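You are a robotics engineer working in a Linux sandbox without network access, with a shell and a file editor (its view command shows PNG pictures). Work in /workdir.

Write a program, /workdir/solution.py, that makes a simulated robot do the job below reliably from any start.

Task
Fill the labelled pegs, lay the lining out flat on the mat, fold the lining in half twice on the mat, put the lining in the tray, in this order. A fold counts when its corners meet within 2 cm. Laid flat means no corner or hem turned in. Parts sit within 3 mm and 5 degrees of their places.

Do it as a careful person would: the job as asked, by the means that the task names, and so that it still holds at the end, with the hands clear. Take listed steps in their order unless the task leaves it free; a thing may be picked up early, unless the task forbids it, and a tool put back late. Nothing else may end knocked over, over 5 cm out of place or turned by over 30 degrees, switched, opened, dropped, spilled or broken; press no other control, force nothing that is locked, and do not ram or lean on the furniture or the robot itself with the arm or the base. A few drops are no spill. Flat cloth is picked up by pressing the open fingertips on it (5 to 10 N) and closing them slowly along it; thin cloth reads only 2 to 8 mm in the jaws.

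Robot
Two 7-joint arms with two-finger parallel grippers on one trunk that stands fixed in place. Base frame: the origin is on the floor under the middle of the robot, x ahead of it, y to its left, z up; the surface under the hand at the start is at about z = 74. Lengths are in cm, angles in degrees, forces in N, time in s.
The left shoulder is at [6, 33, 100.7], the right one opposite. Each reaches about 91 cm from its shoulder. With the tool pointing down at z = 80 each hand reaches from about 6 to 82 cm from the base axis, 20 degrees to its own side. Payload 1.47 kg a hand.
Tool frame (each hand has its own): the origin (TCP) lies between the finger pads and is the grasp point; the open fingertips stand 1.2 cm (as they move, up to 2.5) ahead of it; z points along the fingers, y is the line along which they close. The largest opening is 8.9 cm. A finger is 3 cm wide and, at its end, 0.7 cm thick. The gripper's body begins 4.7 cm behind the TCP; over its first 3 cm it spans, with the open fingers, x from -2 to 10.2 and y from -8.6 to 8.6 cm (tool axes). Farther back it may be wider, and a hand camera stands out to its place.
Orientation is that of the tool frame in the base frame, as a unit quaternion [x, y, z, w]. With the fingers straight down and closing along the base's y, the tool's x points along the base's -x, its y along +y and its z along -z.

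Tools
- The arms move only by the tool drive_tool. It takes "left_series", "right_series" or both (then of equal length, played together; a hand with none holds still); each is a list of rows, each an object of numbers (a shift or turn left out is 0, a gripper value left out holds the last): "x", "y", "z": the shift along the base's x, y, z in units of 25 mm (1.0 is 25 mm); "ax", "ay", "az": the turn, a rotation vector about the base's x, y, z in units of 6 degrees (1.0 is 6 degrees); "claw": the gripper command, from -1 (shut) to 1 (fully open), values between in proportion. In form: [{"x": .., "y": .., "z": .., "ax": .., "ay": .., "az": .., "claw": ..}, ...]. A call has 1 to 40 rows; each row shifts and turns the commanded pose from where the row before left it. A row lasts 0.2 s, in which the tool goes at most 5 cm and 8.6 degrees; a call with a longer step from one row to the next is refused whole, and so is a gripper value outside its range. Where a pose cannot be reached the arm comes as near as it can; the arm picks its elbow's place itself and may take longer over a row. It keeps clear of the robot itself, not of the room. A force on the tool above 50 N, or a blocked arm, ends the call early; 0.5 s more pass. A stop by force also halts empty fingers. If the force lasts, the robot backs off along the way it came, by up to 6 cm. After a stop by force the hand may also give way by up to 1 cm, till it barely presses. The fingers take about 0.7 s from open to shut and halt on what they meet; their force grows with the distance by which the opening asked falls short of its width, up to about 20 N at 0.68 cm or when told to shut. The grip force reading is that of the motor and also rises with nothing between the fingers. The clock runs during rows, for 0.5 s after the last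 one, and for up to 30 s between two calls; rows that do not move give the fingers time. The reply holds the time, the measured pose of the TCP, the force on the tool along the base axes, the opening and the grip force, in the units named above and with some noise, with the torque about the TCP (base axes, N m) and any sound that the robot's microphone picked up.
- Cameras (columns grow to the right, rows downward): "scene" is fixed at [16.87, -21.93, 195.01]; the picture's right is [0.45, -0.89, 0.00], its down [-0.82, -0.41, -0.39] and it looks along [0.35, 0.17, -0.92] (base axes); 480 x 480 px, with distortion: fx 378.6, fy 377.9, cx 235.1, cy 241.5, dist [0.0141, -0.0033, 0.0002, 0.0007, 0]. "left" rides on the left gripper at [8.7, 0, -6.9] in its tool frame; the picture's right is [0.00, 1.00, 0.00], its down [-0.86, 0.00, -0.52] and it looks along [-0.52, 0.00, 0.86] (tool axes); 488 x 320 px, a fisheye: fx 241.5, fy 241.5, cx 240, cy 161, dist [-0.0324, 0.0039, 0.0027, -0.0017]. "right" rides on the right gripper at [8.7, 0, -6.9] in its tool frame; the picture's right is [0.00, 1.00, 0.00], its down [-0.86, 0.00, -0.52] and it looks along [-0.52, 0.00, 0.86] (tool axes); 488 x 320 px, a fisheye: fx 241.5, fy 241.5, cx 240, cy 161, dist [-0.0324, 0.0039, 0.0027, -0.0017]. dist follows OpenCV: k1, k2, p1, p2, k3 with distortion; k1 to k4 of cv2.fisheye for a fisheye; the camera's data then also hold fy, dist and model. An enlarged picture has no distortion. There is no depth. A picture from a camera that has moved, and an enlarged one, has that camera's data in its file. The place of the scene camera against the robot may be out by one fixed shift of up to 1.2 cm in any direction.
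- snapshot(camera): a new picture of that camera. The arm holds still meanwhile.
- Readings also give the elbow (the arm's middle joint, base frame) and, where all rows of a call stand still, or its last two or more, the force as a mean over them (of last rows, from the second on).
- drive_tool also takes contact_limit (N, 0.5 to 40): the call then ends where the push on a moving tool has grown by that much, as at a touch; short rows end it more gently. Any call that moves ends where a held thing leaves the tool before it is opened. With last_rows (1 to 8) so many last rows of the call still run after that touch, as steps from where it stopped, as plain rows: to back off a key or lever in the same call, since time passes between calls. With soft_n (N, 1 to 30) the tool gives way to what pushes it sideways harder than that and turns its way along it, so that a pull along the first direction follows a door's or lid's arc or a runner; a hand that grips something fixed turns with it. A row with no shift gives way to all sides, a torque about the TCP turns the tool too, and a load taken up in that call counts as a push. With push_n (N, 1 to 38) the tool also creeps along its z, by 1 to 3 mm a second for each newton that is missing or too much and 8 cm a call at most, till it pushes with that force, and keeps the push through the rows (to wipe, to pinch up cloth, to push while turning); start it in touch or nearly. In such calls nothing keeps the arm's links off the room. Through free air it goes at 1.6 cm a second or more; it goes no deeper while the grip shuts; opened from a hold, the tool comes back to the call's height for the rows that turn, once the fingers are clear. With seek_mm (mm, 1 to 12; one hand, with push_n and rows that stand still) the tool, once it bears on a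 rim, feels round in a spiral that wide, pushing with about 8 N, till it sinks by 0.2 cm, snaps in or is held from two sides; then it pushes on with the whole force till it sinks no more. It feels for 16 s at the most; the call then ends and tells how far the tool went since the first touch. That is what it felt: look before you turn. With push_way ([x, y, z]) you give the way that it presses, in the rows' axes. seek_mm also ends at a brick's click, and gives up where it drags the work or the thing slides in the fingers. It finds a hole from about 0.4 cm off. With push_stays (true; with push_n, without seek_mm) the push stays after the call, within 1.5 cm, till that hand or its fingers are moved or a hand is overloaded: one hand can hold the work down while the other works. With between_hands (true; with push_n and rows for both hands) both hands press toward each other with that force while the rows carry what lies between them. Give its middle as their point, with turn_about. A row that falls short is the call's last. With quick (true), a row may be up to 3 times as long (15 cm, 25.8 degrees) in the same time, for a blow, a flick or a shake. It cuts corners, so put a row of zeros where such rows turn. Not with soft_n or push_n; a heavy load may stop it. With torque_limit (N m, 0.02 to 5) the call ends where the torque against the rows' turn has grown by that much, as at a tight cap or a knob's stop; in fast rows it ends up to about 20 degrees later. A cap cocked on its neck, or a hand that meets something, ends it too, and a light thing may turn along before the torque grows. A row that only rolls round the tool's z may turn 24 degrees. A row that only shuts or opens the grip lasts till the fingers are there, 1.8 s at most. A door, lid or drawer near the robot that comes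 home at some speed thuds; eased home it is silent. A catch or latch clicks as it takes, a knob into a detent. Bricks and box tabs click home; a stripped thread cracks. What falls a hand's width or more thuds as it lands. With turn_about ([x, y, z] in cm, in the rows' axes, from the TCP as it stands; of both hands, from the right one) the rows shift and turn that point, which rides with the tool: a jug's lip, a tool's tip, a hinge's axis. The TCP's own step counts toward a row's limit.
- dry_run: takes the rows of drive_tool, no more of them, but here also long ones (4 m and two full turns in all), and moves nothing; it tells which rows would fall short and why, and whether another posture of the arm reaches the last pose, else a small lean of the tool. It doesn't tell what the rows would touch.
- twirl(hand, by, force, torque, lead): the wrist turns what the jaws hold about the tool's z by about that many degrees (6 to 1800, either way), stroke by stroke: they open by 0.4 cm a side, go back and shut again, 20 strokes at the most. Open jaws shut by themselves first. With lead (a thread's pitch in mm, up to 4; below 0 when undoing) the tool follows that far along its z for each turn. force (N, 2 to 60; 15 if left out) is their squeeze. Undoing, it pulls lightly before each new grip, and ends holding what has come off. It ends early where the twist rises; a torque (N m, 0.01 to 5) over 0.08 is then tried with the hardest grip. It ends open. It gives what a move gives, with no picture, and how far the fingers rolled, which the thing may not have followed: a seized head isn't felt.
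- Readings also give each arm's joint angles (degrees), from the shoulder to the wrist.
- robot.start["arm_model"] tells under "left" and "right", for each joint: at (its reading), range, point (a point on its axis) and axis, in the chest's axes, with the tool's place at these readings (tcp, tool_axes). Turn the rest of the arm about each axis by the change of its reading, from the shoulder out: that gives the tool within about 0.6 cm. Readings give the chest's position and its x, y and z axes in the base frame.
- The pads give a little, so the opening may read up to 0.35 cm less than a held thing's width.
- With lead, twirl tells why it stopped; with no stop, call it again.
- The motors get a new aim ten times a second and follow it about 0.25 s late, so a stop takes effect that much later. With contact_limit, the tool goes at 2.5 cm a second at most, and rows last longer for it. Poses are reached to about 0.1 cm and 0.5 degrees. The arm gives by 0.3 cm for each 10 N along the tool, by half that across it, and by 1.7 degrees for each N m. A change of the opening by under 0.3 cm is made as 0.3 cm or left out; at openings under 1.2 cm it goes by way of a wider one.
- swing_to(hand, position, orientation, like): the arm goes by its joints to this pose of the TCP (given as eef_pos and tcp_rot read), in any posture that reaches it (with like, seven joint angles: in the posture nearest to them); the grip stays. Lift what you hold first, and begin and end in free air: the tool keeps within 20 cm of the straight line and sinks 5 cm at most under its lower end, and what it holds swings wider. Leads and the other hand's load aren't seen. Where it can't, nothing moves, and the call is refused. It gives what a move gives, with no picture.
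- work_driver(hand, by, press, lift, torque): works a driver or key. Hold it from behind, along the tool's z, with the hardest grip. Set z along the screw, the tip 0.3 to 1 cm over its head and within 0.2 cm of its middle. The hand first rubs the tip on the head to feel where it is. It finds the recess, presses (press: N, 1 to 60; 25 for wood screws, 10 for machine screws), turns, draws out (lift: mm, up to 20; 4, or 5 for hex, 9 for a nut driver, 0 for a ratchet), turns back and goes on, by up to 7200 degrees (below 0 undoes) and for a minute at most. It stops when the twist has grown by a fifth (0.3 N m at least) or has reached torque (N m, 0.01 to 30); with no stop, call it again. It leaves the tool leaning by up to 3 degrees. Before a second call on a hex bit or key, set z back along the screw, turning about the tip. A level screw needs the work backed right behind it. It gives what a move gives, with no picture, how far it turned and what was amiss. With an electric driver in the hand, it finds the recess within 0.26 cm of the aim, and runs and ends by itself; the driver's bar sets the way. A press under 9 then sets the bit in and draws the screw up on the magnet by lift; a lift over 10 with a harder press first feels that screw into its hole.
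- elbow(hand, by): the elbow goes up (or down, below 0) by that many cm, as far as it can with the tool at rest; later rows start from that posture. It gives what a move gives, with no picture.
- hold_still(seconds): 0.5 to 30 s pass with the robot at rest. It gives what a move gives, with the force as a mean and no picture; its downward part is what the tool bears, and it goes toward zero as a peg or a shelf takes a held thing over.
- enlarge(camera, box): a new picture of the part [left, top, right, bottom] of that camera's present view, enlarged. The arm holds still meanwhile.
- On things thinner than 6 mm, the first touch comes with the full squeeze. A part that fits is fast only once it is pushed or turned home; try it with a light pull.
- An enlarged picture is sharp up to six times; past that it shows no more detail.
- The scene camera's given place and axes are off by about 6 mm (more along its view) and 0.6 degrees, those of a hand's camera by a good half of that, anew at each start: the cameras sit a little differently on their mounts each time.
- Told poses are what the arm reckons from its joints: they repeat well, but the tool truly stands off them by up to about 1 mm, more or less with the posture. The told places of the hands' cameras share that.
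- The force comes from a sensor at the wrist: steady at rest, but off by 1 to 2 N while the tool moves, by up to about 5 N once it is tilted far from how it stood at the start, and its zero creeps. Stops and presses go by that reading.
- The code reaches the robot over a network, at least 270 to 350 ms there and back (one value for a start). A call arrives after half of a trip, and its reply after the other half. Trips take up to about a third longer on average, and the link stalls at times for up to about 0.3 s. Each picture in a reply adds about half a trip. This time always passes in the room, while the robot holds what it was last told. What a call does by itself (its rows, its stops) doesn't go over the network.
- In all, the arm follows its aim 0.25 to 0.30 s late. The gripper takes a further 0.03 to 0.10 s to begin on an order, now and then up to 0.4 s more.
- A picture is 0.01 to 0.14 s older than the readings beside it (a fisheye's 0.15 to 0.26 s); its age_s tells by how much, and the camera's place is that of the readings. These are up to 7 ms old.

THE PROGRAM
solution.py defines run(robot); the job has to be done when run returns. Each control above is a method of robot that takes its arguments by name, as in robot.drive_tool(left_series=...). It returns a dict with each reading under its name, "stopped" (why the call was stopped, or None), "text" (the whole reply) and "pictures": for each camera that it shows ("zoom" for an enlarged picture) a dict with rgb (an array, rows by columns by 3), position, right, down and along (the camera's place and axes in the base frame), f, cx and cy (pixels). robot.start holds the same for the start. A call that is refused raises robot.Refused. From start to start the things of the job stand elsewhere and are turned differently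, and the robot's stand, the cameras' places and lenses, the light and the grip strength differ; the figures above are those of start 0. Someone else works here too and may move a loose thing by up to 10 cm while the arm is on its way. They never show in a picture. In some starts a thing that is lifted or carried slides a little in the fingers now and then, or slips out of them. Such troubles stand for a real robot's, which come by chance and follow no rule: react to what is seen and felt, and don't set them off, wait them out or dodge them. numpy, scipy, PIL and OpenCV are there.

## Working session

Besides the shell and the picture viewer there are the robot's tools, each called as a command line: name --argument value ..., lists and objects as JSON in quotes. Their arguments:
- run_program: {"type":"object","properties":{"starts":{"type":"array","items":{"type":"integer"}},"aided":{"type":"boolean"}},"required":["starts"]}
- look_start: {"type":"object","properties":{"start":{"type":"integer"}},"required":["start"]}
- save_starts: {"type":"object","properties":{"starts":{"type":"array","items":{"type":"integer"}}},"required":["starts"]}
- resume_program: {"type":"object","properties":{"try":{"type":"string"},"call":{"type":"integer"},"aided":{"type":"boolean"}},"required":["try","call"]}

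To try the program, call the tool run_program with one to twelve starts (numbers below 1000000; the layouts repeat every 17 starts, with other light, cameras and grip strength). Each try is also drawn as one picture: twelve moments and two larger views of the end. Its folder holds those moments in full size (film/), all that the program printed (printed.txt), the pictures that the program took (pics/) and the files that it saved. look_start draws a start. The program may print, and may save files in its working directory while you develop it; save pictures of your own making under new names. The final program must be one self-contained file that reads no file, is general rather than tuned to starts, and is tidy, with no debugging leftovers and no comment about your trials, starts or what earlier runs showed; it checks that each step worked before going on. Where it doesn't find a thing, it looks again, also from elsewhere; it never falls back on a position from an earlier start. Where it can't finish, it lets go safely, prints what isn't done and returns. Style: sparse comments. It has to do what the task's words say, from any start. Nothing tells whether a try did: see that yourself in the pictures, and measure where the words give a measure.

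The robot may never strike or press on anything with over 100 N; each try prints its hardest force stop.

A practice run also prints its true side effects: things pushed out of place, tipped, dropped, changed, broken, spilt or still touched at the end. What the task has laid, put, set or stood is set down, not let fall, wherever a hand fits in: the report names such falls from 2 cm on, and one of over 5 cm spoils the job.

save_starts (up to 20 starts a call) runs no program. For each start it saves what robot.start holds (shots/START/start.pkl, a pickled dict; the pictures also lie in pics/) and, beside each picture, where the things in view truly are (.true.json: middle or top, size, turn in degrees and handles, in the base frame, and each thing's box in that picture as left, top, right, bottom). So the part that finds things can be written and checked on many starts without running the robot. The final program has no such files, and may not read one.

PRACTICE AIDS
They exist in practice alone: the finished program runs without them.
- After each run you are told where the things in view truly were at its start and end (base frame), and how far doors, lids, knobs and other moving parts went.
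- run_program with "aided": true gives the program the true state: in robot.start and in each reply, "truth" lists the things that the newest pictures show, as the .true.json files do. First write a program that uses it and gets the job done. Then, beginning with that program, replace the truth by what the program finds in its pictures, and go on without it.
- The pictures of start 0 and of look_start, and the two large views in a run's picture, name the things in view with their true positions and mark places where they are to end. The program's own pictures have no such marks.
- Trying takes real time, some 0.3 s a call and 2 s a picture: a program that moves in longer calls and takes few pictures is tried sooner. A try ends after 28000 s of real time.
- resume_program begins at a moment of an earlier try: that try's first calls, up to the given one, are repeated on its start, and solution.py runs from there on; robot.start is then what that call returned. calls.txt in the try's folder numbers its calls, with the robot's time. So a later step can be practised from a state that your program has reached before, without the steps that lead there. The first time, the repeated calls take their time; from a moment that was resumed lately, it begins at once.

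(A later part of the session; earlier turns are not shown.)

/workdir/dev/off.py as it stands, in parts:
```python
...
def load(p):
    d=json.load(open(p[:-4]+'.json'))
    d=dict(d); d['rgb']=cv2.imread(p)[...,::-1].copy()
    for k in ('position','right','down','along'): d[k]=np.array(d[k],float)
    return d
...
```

View /workdir/tmp/m.png

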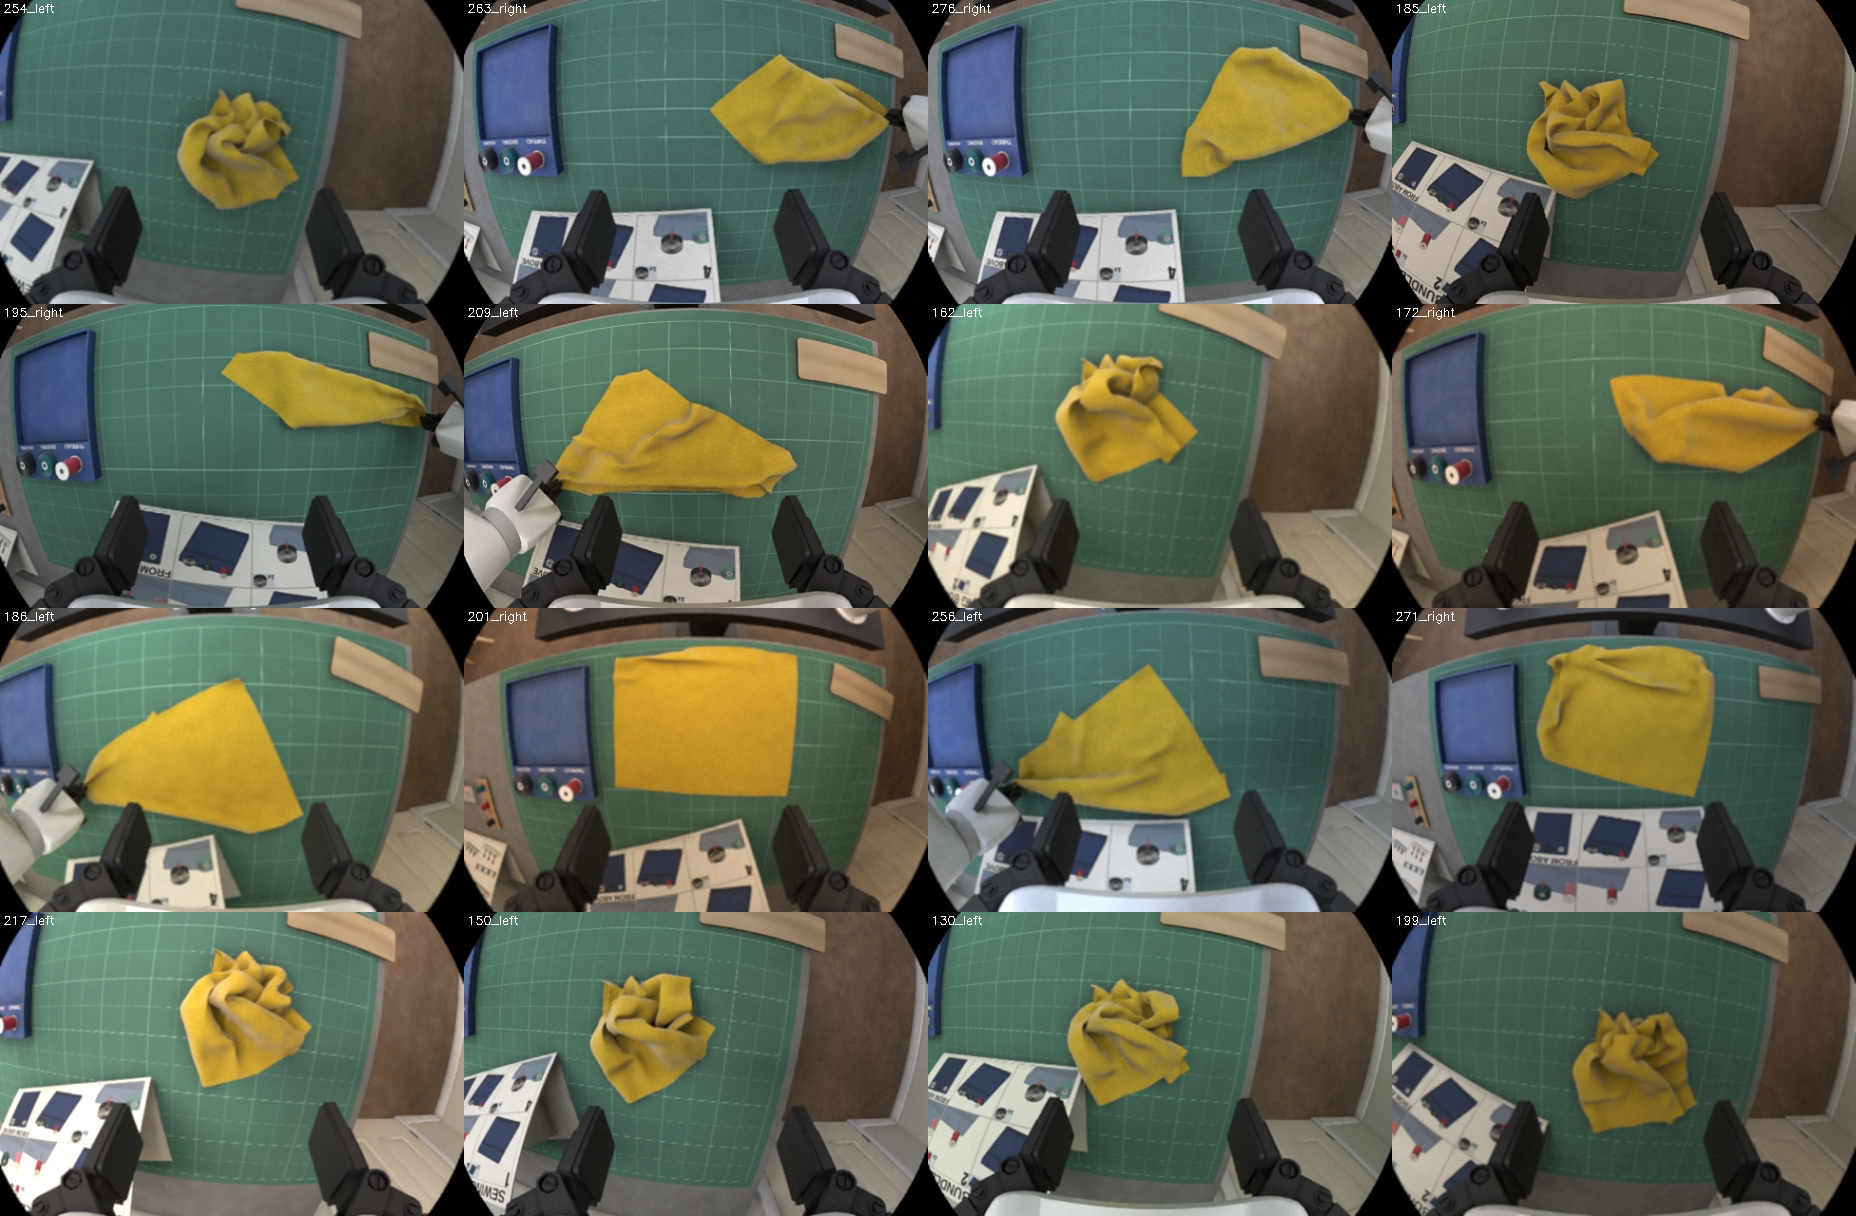

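```bash
cd /workdir/dev; ls; cat lib5.py e13.py e16.py e12.py; grep -l "push_n=4" *.py
```

```text
base0.py
build.sh
dbg.py
e1.py
e10.py
e11.py
e12.py
e13.py
e14.py
e15.py
e16.py
e17.py
e18.py
e19.py
e2.py
e20.py
e21.py
e22.py
e23.py
e24.py
e25.py
e26.py
e27.py
e28.py
e29.py
e3.py
e4.py
e5.py
e6.py
e7.py
e8.py
e9.py
last.sh
lib3.py
lib5.py
mont.py
off.py
p1_core.py
p2_clothsee.py
p3_partsee.py
p4_pegs.py
p5_spread.py
t1.py
t2.py
t3.py

def K(a):
    return np.array(lin(a)[0]['own_corners'])
def near_yaw(a, hand, xy, yaw, period=180):
    return min(yaw_choices(hand, xy, yaw, period), key=lambda y: abs(y - a.at(hand)[3]))
def land(a, spots, widths, z=77.2):
    """spots: hand -> pose (z ignored)"""
    up = {h: np.r_[p[:2], max(82, min(a.at(h)[2], 88)), p[3:]] for h, p in spots.items()}
    a.go(up, {h: np.r_[p[:2], z, p[3:]] for h, p in spots.items()}, widths=widths)
def shift(a, ds, n, push=None, pre=0, **kw):
    ser = {h: [{} for _ in range(pre)] + [dict(x=d[0] / n / 2.5, y=d[1] / n / 2.5, z=(d[2] if len(d) > 2 else 0) / n / 2.5) for _ in range(n)] for h, d in ds.items()}
    if push: kw['push_n'] = push
    return a.play(ser, **kw)
def lift(a, hands, dz=5, **kw):
    return a.go({h: raised(a.at(h), dz) for h in hands}, **kw)
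def over(a, hand='right', xy=(42, -8), z=112, park=True):
    o = OTHER[hand]
    st = {hand: pose(xy, z, 0, [-16, 0])}
    if park: st[o] = pose([35, SIDE[o] * 38], 100, SIDE[o] * 20)
    a.go(st, widths={hand: FULL_OPEN})
    a.call('enlarge', camera=hand, box=[130, 10, 360, 220])
    rep(a, 'over', [])
def done(n=1500):
    print(open('log.txt').read()[-n:])
def drag2(a, moves, yaws, push=4):
    land(a,{h:pose(m[0],0,yaws[h]) for h,m in moves.items()},{h:0 for h in moves},z=76.8)
    ds={h:np.array(m[1])-m[0] for h,m in moves.items()}
    n=int(max(length(d) for d in ds.values())/0.8)+1
    shift(a,ds,n,push=push,pre=4)
    rep(a,'dragged',list(moves))
    lift(a,list(moves))
def ramp(ws):
    return [{"claw": claw_of(w)} for w in ws]
def tent(a, spots, W=6.4, end=2.6, push=8, z=76.4, zoom=None, low=None):
    hs=list(spots)
    land(a,spots,{h:W for h in hs},z=z)
    n=int(round((W-end)/0.95))
    a.play({h:[{}]*3+ramp(np.linspace(W,end,n+1)[1:]) for h in hs}, push_n=push)
    rep(a,'tent',hs); log(lin(a)[0]['top_z'])
    z0={h:a.at(h)[2] for h in hs}
    lift(a,hs,0.8)
    if low is not None:
        a.go({h:np.r_[a.at(h)[:2],z0[h]+low,a.at(h)[3:]] for h in hs})
    for h in (zoom or []): a.call('enlarge',camera=h,box=[150,70,340,280])
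    a.grip({h:0 for h in hs},1)
    rep(a,'shut',hs); log(lin(a)[0]['top_z'])
def gaps(a):
    k=K(a); return np.round([length(k[i]-k[j]) for i,j in ((0,1),(2,3),(0,3),(1,2),(0,2),(1,3))],1)
def run(robot):
    a = Arms(robot)
    k=K(a)[:,:2]
    mn,mf=(k[2]+k[3])/2,(k[0]+k[1])/2
    u=unit(mf-mn); y=bearing(u)
    a.go({'left':pose([30,15],88,0),'right':pose([54,-20],88,0)})
    tent(a,{'left':pose(mn+3*u,0,y),'right':pose(mf-3*u,0,y)},zoom=HANDS)
    P={h:a.at(h) for h in HANDS}
    def S(dy,z,l=0): return {h:np.r_[p[0],p[1]+dy,z,p[3],0,l] for h,p in P.items()}
    a.go(S(0,85),S(16,97),step=2.5)
    rep(a,'up')
    a.go(S(16,95),S(9,93.5),S(1,88,10),S(-8,80,25),S(-11,78.3,25),step=2)
    rep(a,'down')
    a.grip({'left':3,'right':3},1)
    a.go(S(-13,82,25),S(-10,90,0),step=2)
    rep(a,'fold1',[]); log(gaps(a),lin(a)[0])
    a.move('left',pose([35,20],95,0))
    over(a)
    done(3500)
def run(robot):
    a = Arms(robot)
    k0=K(a); k=k0[:,:2]
    mn,mf=k[3],k[0]
    u=unit(mf-mn); y=bearing(u); c=(mf+mn)/2
    a.go({'right':pose([41,-22],90,-270),'left':pose([41,22],92,270)})
    def st(w,h,box=None):
        log(w,a.at(h)[2],a.width(h),a.reading[h+'_finger_force'],(K(a)-k0)[:,0],lin(a)[0]['top_z'])
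        if box: a.call('enlarge',camera=h,box=box)
    h='right'
    for d,W,E in ((17.5,4.4,2.0),(12,4.4,2.0),(7,4.4,2.0)):
        p=pose(c-d*left_of(u),79.5,y-270)
        a.move(h,p,raised(p,-2.6),width=W)
        a.play({h:[{}]*3+ramp(np.linspace(W,E,4)[1:])}, push_n=12)
        st(d,h)
        lift(a,[h],0.8)
        a.grip({h:W}); lift(a,[h],2.5)
    W=4.4
    land(a,{'left':pose(c-2.5*left_of(u),0,y+270),'right':pose(c-16.5*left_of(u),0,y-270)},{h:W for h in HANDS},z=76.9)
    a.play({h:[{}]*3+ramp(np.linspace(W,2,4)[1:]) for h in HANDS}, push_n=12)
    st('tent','left',[175,110,315,250])
    a.play({h:ramp(np.linspace(2,0,3)[1:])+[{}] for h in HANDS}, push_n=8)
    st('shut','left',[175,110,315,250]); rep(a)
    P={h:a.at(h) for h in HANDS}
    def S(dx,z,l=0): return {h:np.r_[p[0]+dx,p[1],z,p[3],l,0] for h,p in P.items()}
    a.go(S(0,85),S(-10,94),step=2.5)
    rep(a,'up')
    a.go(S(-10,91.5),S(-4,90),S(3,85),S(10,79),S(12,77.5),step=2)
    rep(a,'down')
    a.grip({'left':3,'right':3},1)
    a.go(S(12,86),step=2)
    rep(a,'fold2',[]); log(gaps(a))
    a.call('enlarge',camera='left',box=[120,20,370,280])
    done(3500)
PUSH,W=8,7.4
def run(robot):
    a = Arms(robot)
    k0=K(a); k=k0[:,:2]
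    h='right'
    def st(t): log(t,a.width(h),a.reading[h+'_finger_force'],(K(a)-k0)[:,1],a.reading['time_s'],lin(a)[0]['top_z'])
    l,r=(k[0]+k[3])/2,(k[1]+k[2])/2
    u=unit(l-r); y=bearing(u)-90
    c=(l+r)/2-6.5*heading(y)
    land(a,{h:pose(c,0,y)},{h:W},z=76.4)
    a.play({h:[{}]*3+ramp(np.linspace(W,2.4,6)[1:])}, push_n=PUSH)
    st('tent')
    lift(a,[h],0.8)
    p=a.at(h)
    def S(dy,z,l=0,dx=0): return np.r_[p[0]+dx,p[1]+dy,z,p[3],0,l]
    a.move(h,S(0,77.0))
    a.grip({h:0},1)
    st('shut')
    a.move(h,S(0,85),S(18,98),step=2.5)
    a.move('left',pose([45,45],95,20,[0,-45]))
    rep(a,'up',[h])
    a.snap('left')
    a.move(h,S(18,95),S(12,94),S(4,88),S(-4,80),S(-9,77.8),step=2)
    rep(a,'down',[h])
    a.grip({h:3},1)
    lift(a,[h],8)
    a.call('enlarge',camera='right',box=[120,30,370,280])
    rep(a,'released',[h]); log(lin(a)[0]['top_z'])
    a.move(h,S(-9,77.5),width=4)
    a.grip({h:0},1)
    rep(a,'regrip',[h])
    def T(y,z,l=0): return pose([39.2,y],z,0,[0,l])
    a.move(h,S(-7,84),T(-8,92),T(-14,95),step=2)
    rep(a,'hang',[h])
    a.move(h,T(-24,93),T(-36,88),T(-46,82),T(-50.5,79),step=2)
    rep(a,'tray',[h])
    a.grip({h:2.5},1)
    lift(a,[h],8)
    over(a,xy=(38,-36),z=105,park=False)
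    log(lin(a)[0])
    done(3500)
```

```bash
cd /workdir/dev; grep -l "drag2" e*.py; cat e8.py e9.py e10.py | head -90; ls ../runs/047_start3; python3 - <<'E'
import json
print(open('/workdir/runs/047_start3/calls.txt').read()[-1500:])
E
```

```text
e23.py
e8.py
def drag2(a, moves, yaws, push=4):
    land(a,{h:pose(m[0],0,yaws[h]) for h,m in moves.items()},{h:0 for h in moves},z=76.8)
    ds={h:np.array(m[1])-m[0] for h,m in moves.items()}
    n=int(max(length(d) for d in ds.values())/0.8)+1
    shift(a,ds,n,push=push,pre=4)
    rep(a,'dragged',list(moves))
    lift(a,list(moves))
def run(robot):
    a = Arms(robot)
    drag2(a,{'right':([25,-15.5],[26.5,-24]),'left':([31,16],[26.5,11.5])},{'left':20,'right':-20})
    k=K(a)
    drag2(a,{'right':(k[1,:2]+[-3,3],[54,-23.5]),'left':(k[0,:2]+[-2.5,-2.5],[54.5,12])},{'left':20,'right':-20})
    over(a)
    k=K(a)[:,:2]
    ml,mr=(k[0]+k[3])/2,(k[1]+k[2])/2
    u=unit(ml-mr); y=bearing(u)
    land(a,{'left':pose(ml-3.5*u,0,y),'right':pose(mr+3.5*u,0,y-180)},{'left':6,'right':6},z=76.4)
    a.play({h:[{}]*4+[{"claw": claw_of(w)} for w in np.linspace(6, 0, 7)[1:]] + [{}] for h in HANDS}, push_n=7)
    rep(a,'pinched')
    a.snap('right')
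    P={h:a.at(h) for h in HANDS}
    def S(dx,z): return {h:np.r_[p[0]+dx,p[1],z,p[3:]] for h,p in P.items()}
    a.go(S(0,85),S(8,95),step=2.5)
    a.call('hold_still',seconds=1)
    rep(a,'up')
    a.snap('left')
    a.go(S(8,92),S(2,90),S(-4,85),S(-11,78),S(-12,77),step=2)
    rep(a,'down')
    a.snap('right')
    a.grip({'left':3,'right':3},2)
    rep(a,'open',[])
    a.go(S(-15,77.2),S(-15,83),step=1.5)
    over(a)
    done(2500)
def run(robot):
    a = Arms(robot)
    k=K(a)[:,:2]
    sp={}
    for h,i in (('left',3),('right',1)):
        d=unit(k.mean(0)-k[i]); d=np.sign(d)*0.707
        sp[h]=pose(k[i]+d*(2.0 if i==3 else 1.6),0,near_yaw(a,h,k[i],bearing(d)+90))
    land(a,sp,{'left':3,'right':3},z=76.7)
    rep(a,'on')
    a.play({h:[{}]*3+ramp([2.2,1.4])+[{}] for h in HANDS},push_n=6)
    rep(a,'pinch')
    a.play({h:[{}]*1+ramp([2.2,3])+[{}] for h in HANDS},push_n=6)
    rep(a,'opened')
    lift(a,HANDS)
    rep(a,'up',[])
    a.call('enlarge',camera='left',box=[170,110,320,260])
    a.call('enlarge',camera='right',box=[170,110,320,260])
    k=K(a)[:,:2]
    ml,mr=(k[0]+k[3])/2,(k[1]+k[2])/2
    u=unit(ml-mr); y=bearing(u)
    land(a,{'left':pose(ml-3.2*u,0,y),'right':pose(mr+3.2*u,0,y-180)},{'left':6.2,'right':6.2},z=76.3)
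    a.play({h:[{}]*3 for h in HANDS}, push_n=7)
    rep(a,'pressed')
    a.play({h:ramp(np.linspace(6.2,3,4)[1:]) + [{}] for h in HANDS}, push_n=7)
    rep(a,'half')
    a.snap('right');a.snap('left')
    a.play({h:ramp([2,-1]) + [{}] for h in HANDS}, push_n=7)
    rep(a,'pinched')
    P={h:a.at(h) for h in HANDS}
    def S(dx,z,l=0): return {h:np.r_[p[0]+dx,p[1],z,p[3],l,0] for h,p in P.items()}
    a.go(S(0,85),S(10,94),step=2.5)
    rep(a,'up')
    a.go(S(10,91.5),S(4,90),S(-2,85,15),S(-8,80,30),S(-10,78.5,30),step=2)
    rep(a,'down')
    a.grip({'left':3.5,'right':3.5},1)
    rep(a,'open',[])
    a.go(S(-13,82,30),S(-13,88,0),step=1.5)
    over(a)
    done(3500)
def run(robot):
    a = Arms(robot)
    a.go({'right':pose([40,-22],92,-45),'left':pose([38,25],100,20)})
    k=K(a)[:,:2]
    for xy,d,push in (([39,-21],[-2.5,-1],2),([34.5,-21],[-2,0],4),([39,10],[2,0],4)):
        h='right'
        land(a,{h:pose(xy,0,-45)},{h:0},z=77.3)
        shift(a,{h:d},5,push=push,pre=6)
        rep(a,'slid',[h])
        lift(a,[h])
    over(a)
    done(3500)
calls.txt
film
film.png
log.txt
pics
printed.txt
solution.py

100 177.8 s drive_tool
101 180.7 s drive_tool
102 182.8 s drive_tool
103 184.7 s drive_tool
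104 186.0 s drive_tool
105 189.4 s drive_tool
106 189.8 s snapshot
107 192.2 s drive_tool
108 193.5 s drive_tool
109 196.0 s drive_tool
110 198.7 s drive_tool
111 200.0 s drive_tool
112 201.4 s drive_tool
113 205.6 s drive_tool
114 207.6 s drive_tool
115 207.9 s snapshot
116 209.2 s drive_tool
117 212.3 s drive_tool
118 214.2 s drive_tool
119 215.7 s drive_tool
120 217.7 s drive_tool
121 218.0 s snapshot
122 219.9 s drive_tool
123 220.2 s snapshot
124 223.5 s drive_tool
125 225.4 s drive_tool
126 227.3 s drive_tool
127 229.8 s drive_tool
128 231.7 s drive_tool
129 233.0 s drive_tool
130 235.9 s drive_tool
131 236.2 s snapshot
132 241.4 s drive_tool
133 243.1 s drive_tool
134 246.4 s drive_tool
135 247.7 s drive_tool
136 252.9 s drive_tool
137 258.0 s drive_tool
138 260.5 s drive_tool
139 260.8 s snapshot
140 264.5 s drive_tool
141 266.2 s drive_tool
142 274.5 s drive_tool
143 275.8 s drive_tool
144 279.3 s drive_tool
145 282.4 s drive_tool
146 286.3 s drive_tool
147 287.4 s drive_tool
148 290.6 s drive_tool
149 291.9 s drive_tool
150 296.2 s drive_tool
151 296.5 s snapshot
152 298.9 s drive_tool
153 300.6 s drive_tool
154 309.3 s drive_tool
155 310.6 s drive_tool
156 314.3 s drive_tool
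157 316.1 s drive_tool
158 320.9 s drive_tool
159 322.0 s drive_tool
160 325.9 s drive_tool
161 327.1 s drive_tool
162 329.6 s drive_tool
163 332.9 s drive_tool
164 333.2 s snapshot
165 333.7 s enlarge
```

```bash
cd /workdir; python3 - <<'E'
import json,glob
for s in (0,3,4):
    f=glob.glob(f'shots/{s}/pics/*scene*.true.json')+glob.glob(f'shots/{s}/*.true.json')
    print(f)
    d=json.load(open(f[0]))
    for t in (d if isinstance(d,list) else d.get('things',d)):
        print({k:v for k,v in t.items() if k not in('box',)})
    break
E
```

```text
['shots/0/pics/000_scene.true.json']
{'name': 'spool of red thread', 'centre': [36.8, 11.4, 75.6], 'size': [3.4, 3.4, 5.0], 'yaw': 52.0, 'tilt': 90, 'foot_top_z': [73.2, 78.0]}
{'name': 'roll of teal binding', 'centre': [26.4, 38.6, 75.5], 'size': [5.2, 5.2, 2.0], 'yaw': -125.0, 'tilt': 13, 'foot_top_z': [73.8, 77.3]}
{'name': 'roll of black webbing', 'centre': [32.6, 28.5, 76.0], 'size': [5.6, 5.6, 2.5], 'yaw': 158.0, 'tilt': 0, 'foot_top_z': [74.8, 77.3]}
{'name': 'lining', 'centre': [57.3, 28.3, 76.0], 'corners': [[47.8, 29.0, 74.9], [59.6, 18.2, 75.8], [69.0, 27.7, 74.5], [61.6, 40.4, 74.1]], 'top_z': 80.7, 'own_corners': [[54.2, 32.3, 74.1], [47.8, 23.9, 75.5], [66.3, 27.6, 74.1], [61.6, 40.4, 74.1]], 'lies_open': 0.24}
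{'name': 'mat', 'top': [54.5, -8.0, 74.0], 'size': [104.0, 64.0], 'yaw': -90.0}
{'name': 'tray', 'top': [37.7, -42.0, 74.5], 'size': [24.0, 21.3], 'yaw': -90.0}
{'name': 'trimmings board', 'centre': [30.0, 25.5, 74.4], 'size': [24.0, 7.5, 0.8], 'yaw': -90.0, 'tilt': 0, 'foot_top_z': [74.0, 74.8]}
{'name': 'leaflet', 'centre': [74.5, -19.9, 87.3], 'size': [42.0, 19.3, 26.5], 'yaw': -85.0, 'tilt': 0, 'foot_top_z': [74.0, 100.5]}
{'name': 'tray', 'centre': [41.5, -42.0, 76.5], 'size': [25.0, 30.0, 5.0], 'yaw': -90.0, 'tilt': 0, 'foot_top_z': [74.0, 79.0]}
```

```bash
cd /workdir/runs; cat 033_start3/log.txt | cut -c1-260; echo; cat 027_start3/log.txt | cut -c1-300; for n in 025 026; do echo $n; grep -c . ${n}_start3/log.txt; done; grep -l tray 0[23]*_start3/log.txt
```

```text
17.5 76.71 2.0 0.9 [-0.1 -0.1  0.1  0. ] 75.6
   !! 277.2 stopped in row 1 (right hand): the held thing left the tool; the commanded pose is now the measured one
12 76.73 2.0 3.6 [-0.5 -0.6  0.6  0.6] 77.4
   !! 285.1 stopped in row 1 (right hand): the held thing left the tool; the commanded pose is now the measured one
7 76.75 2.05 2.8 [-1.4 -1.3  1.5  1.9] 78.5
tent 76.87 1.91 2.6 [-2.5 -2.3  2.3  3.2] 77.9
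shut 76.84 0.4 21.4 [-3.2 -2.6  2.2  3.5] 78.0
[] t310.6 r125 l[ 41.5  -0.5  76.8 270.6] F[ 0.2 -1.   8. ] w0.4/21.4 r[  41.4  -14.2   76.7 -269.7] F[-0.2 -0.4  8. ] w0.84/3.7 [[54.0,1.4,74.1],[53.7,-0.8,74.1],[27.5,-0.2,74.1],[28.7,0.6,74.3]] 0.39
[up] t314.1 r141 l[ 31.2  -0.3  93.4 270.6] F[ 0.1 -0.3 -0.3] w0.4/21.7 r[  31.2  -14.2   93.6 -269.5] F[0.2 0.2 0. ] w0.48/21.1 [[33.2,2.0,78.5],[31.4,-0.3,77.0],[30.2,-0.7,76.2],[30.5,0.3,78.0]] 0.08
[down] t318.6 r166 l[ 53.8  -0.5  77.8 270.5] F[ 0.  -0.2  3.9] w0.44/22.0 r[  53.5  -14.2   77.7 -269.6] F[-0.9 -0.1  3.4] w0.48/20.5 [[42.7,1.6,75.2],[41.2,0.0,74.5],[39.3,-0.4,75.1],[40.9,0.6,75.6]] 0.22
[fold2] t323.6 r187  [[42.9,1.6,75.3],[41.3,0.1,74.7],[39.5,-0.4,75.2],[41.0,0.7,75.8]] 0.27
[2.3 2.  2.2 1.9 3.9 1.3]

[tent] t238.7 r12 l[28.5 -5.9 76.7  0. ] F[0.  0.2 9.1] w2.6/1.1 r[54.2 -5.6 76.7 -0.2] F[-0.2 -0.8  8.5] w2.49/1.8 [[57.5,11.5,74.1],[57.2,-22.9,74.9],[25.5,-23.5,74.1],[25.5,12.0,74.2]] 0.89
75.9
   !! 239.9 stopped in row 1 (left hand): the held thing left the tool; the commanded pose is now the measured one
[shut] t242.4 r19 l[28.3 -5.7 77.2  0. ] F[-0.  -0.2  0.2] w0.24/22.3 r[53.9 -5.7 76.9 -0.1] F[0.1 0.  0.3] w0.24/22.2 [[57.4,11.7,74.1],[57.1,-22.6,74.9],[25.5,-23.3,74.1],[25.5,12.0,74.1]] 0.9
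76.3
[up] t246.5 r31 l[28.3 10.3 97.   0. ] F[ 0.   0.  -0.2] w0.24/21.6 r[53.9 10.3 97.  -0.1] F[0.  0.  0.2] w0.24/21.4 [[57.1,10.9,76.2],[56.5,8.8,77.1],[25.5,9.3,76.5],[26.1,9.5,76.6]] 0.08
[down] t252.2 r51 l[ 28.3 -16.7  78.4   0.2] F[ 0.1 -0.2 -0.2] w0.24/21.6 r[ 53.9 -16.7  78.3  -0.2] F[0.1 0.4 0.6] w0.24/22.0 [[57.2,2.3,74.1],[56.3,0.3,74.1],[25.3,1.3,74.1],[25.2,2.0,74.3]] 0.49
[fold1] t257.0 r61  [[57.2,2.3,74.1],[56.3,0.3,74.1],[25.3,1.4,74.1],[25.2,2.1,74.3]] 0.5
[ 2.2  0.7 32.  31.  31.9 31.2] {'name': 'lining', 'centre': [41.5, -7.3, 74.2], 'corners': [[25.2, 2.1, 74.3], [25.4, -17.1, 75.6], [57.7, -17.1, 75.4], [57.2, 2.3, 74.1]], 'top_z': 75.6, 'own_corners': [[57.2, 2.3, 74.1], [56.3, 0.3, 74.1], [25.3, 1.4, 74.1], [25.2, 2.1, 74.3]], 'lies_open': 0.5}
[over] t262.9 r67  [[57.2,2.3,74.1],[56.3,0.3,74.1],[25.3,1.4,74.1],[25.2,2.1,74.3]] 0.5
025
7
026
12
026_start3/log.txt
```

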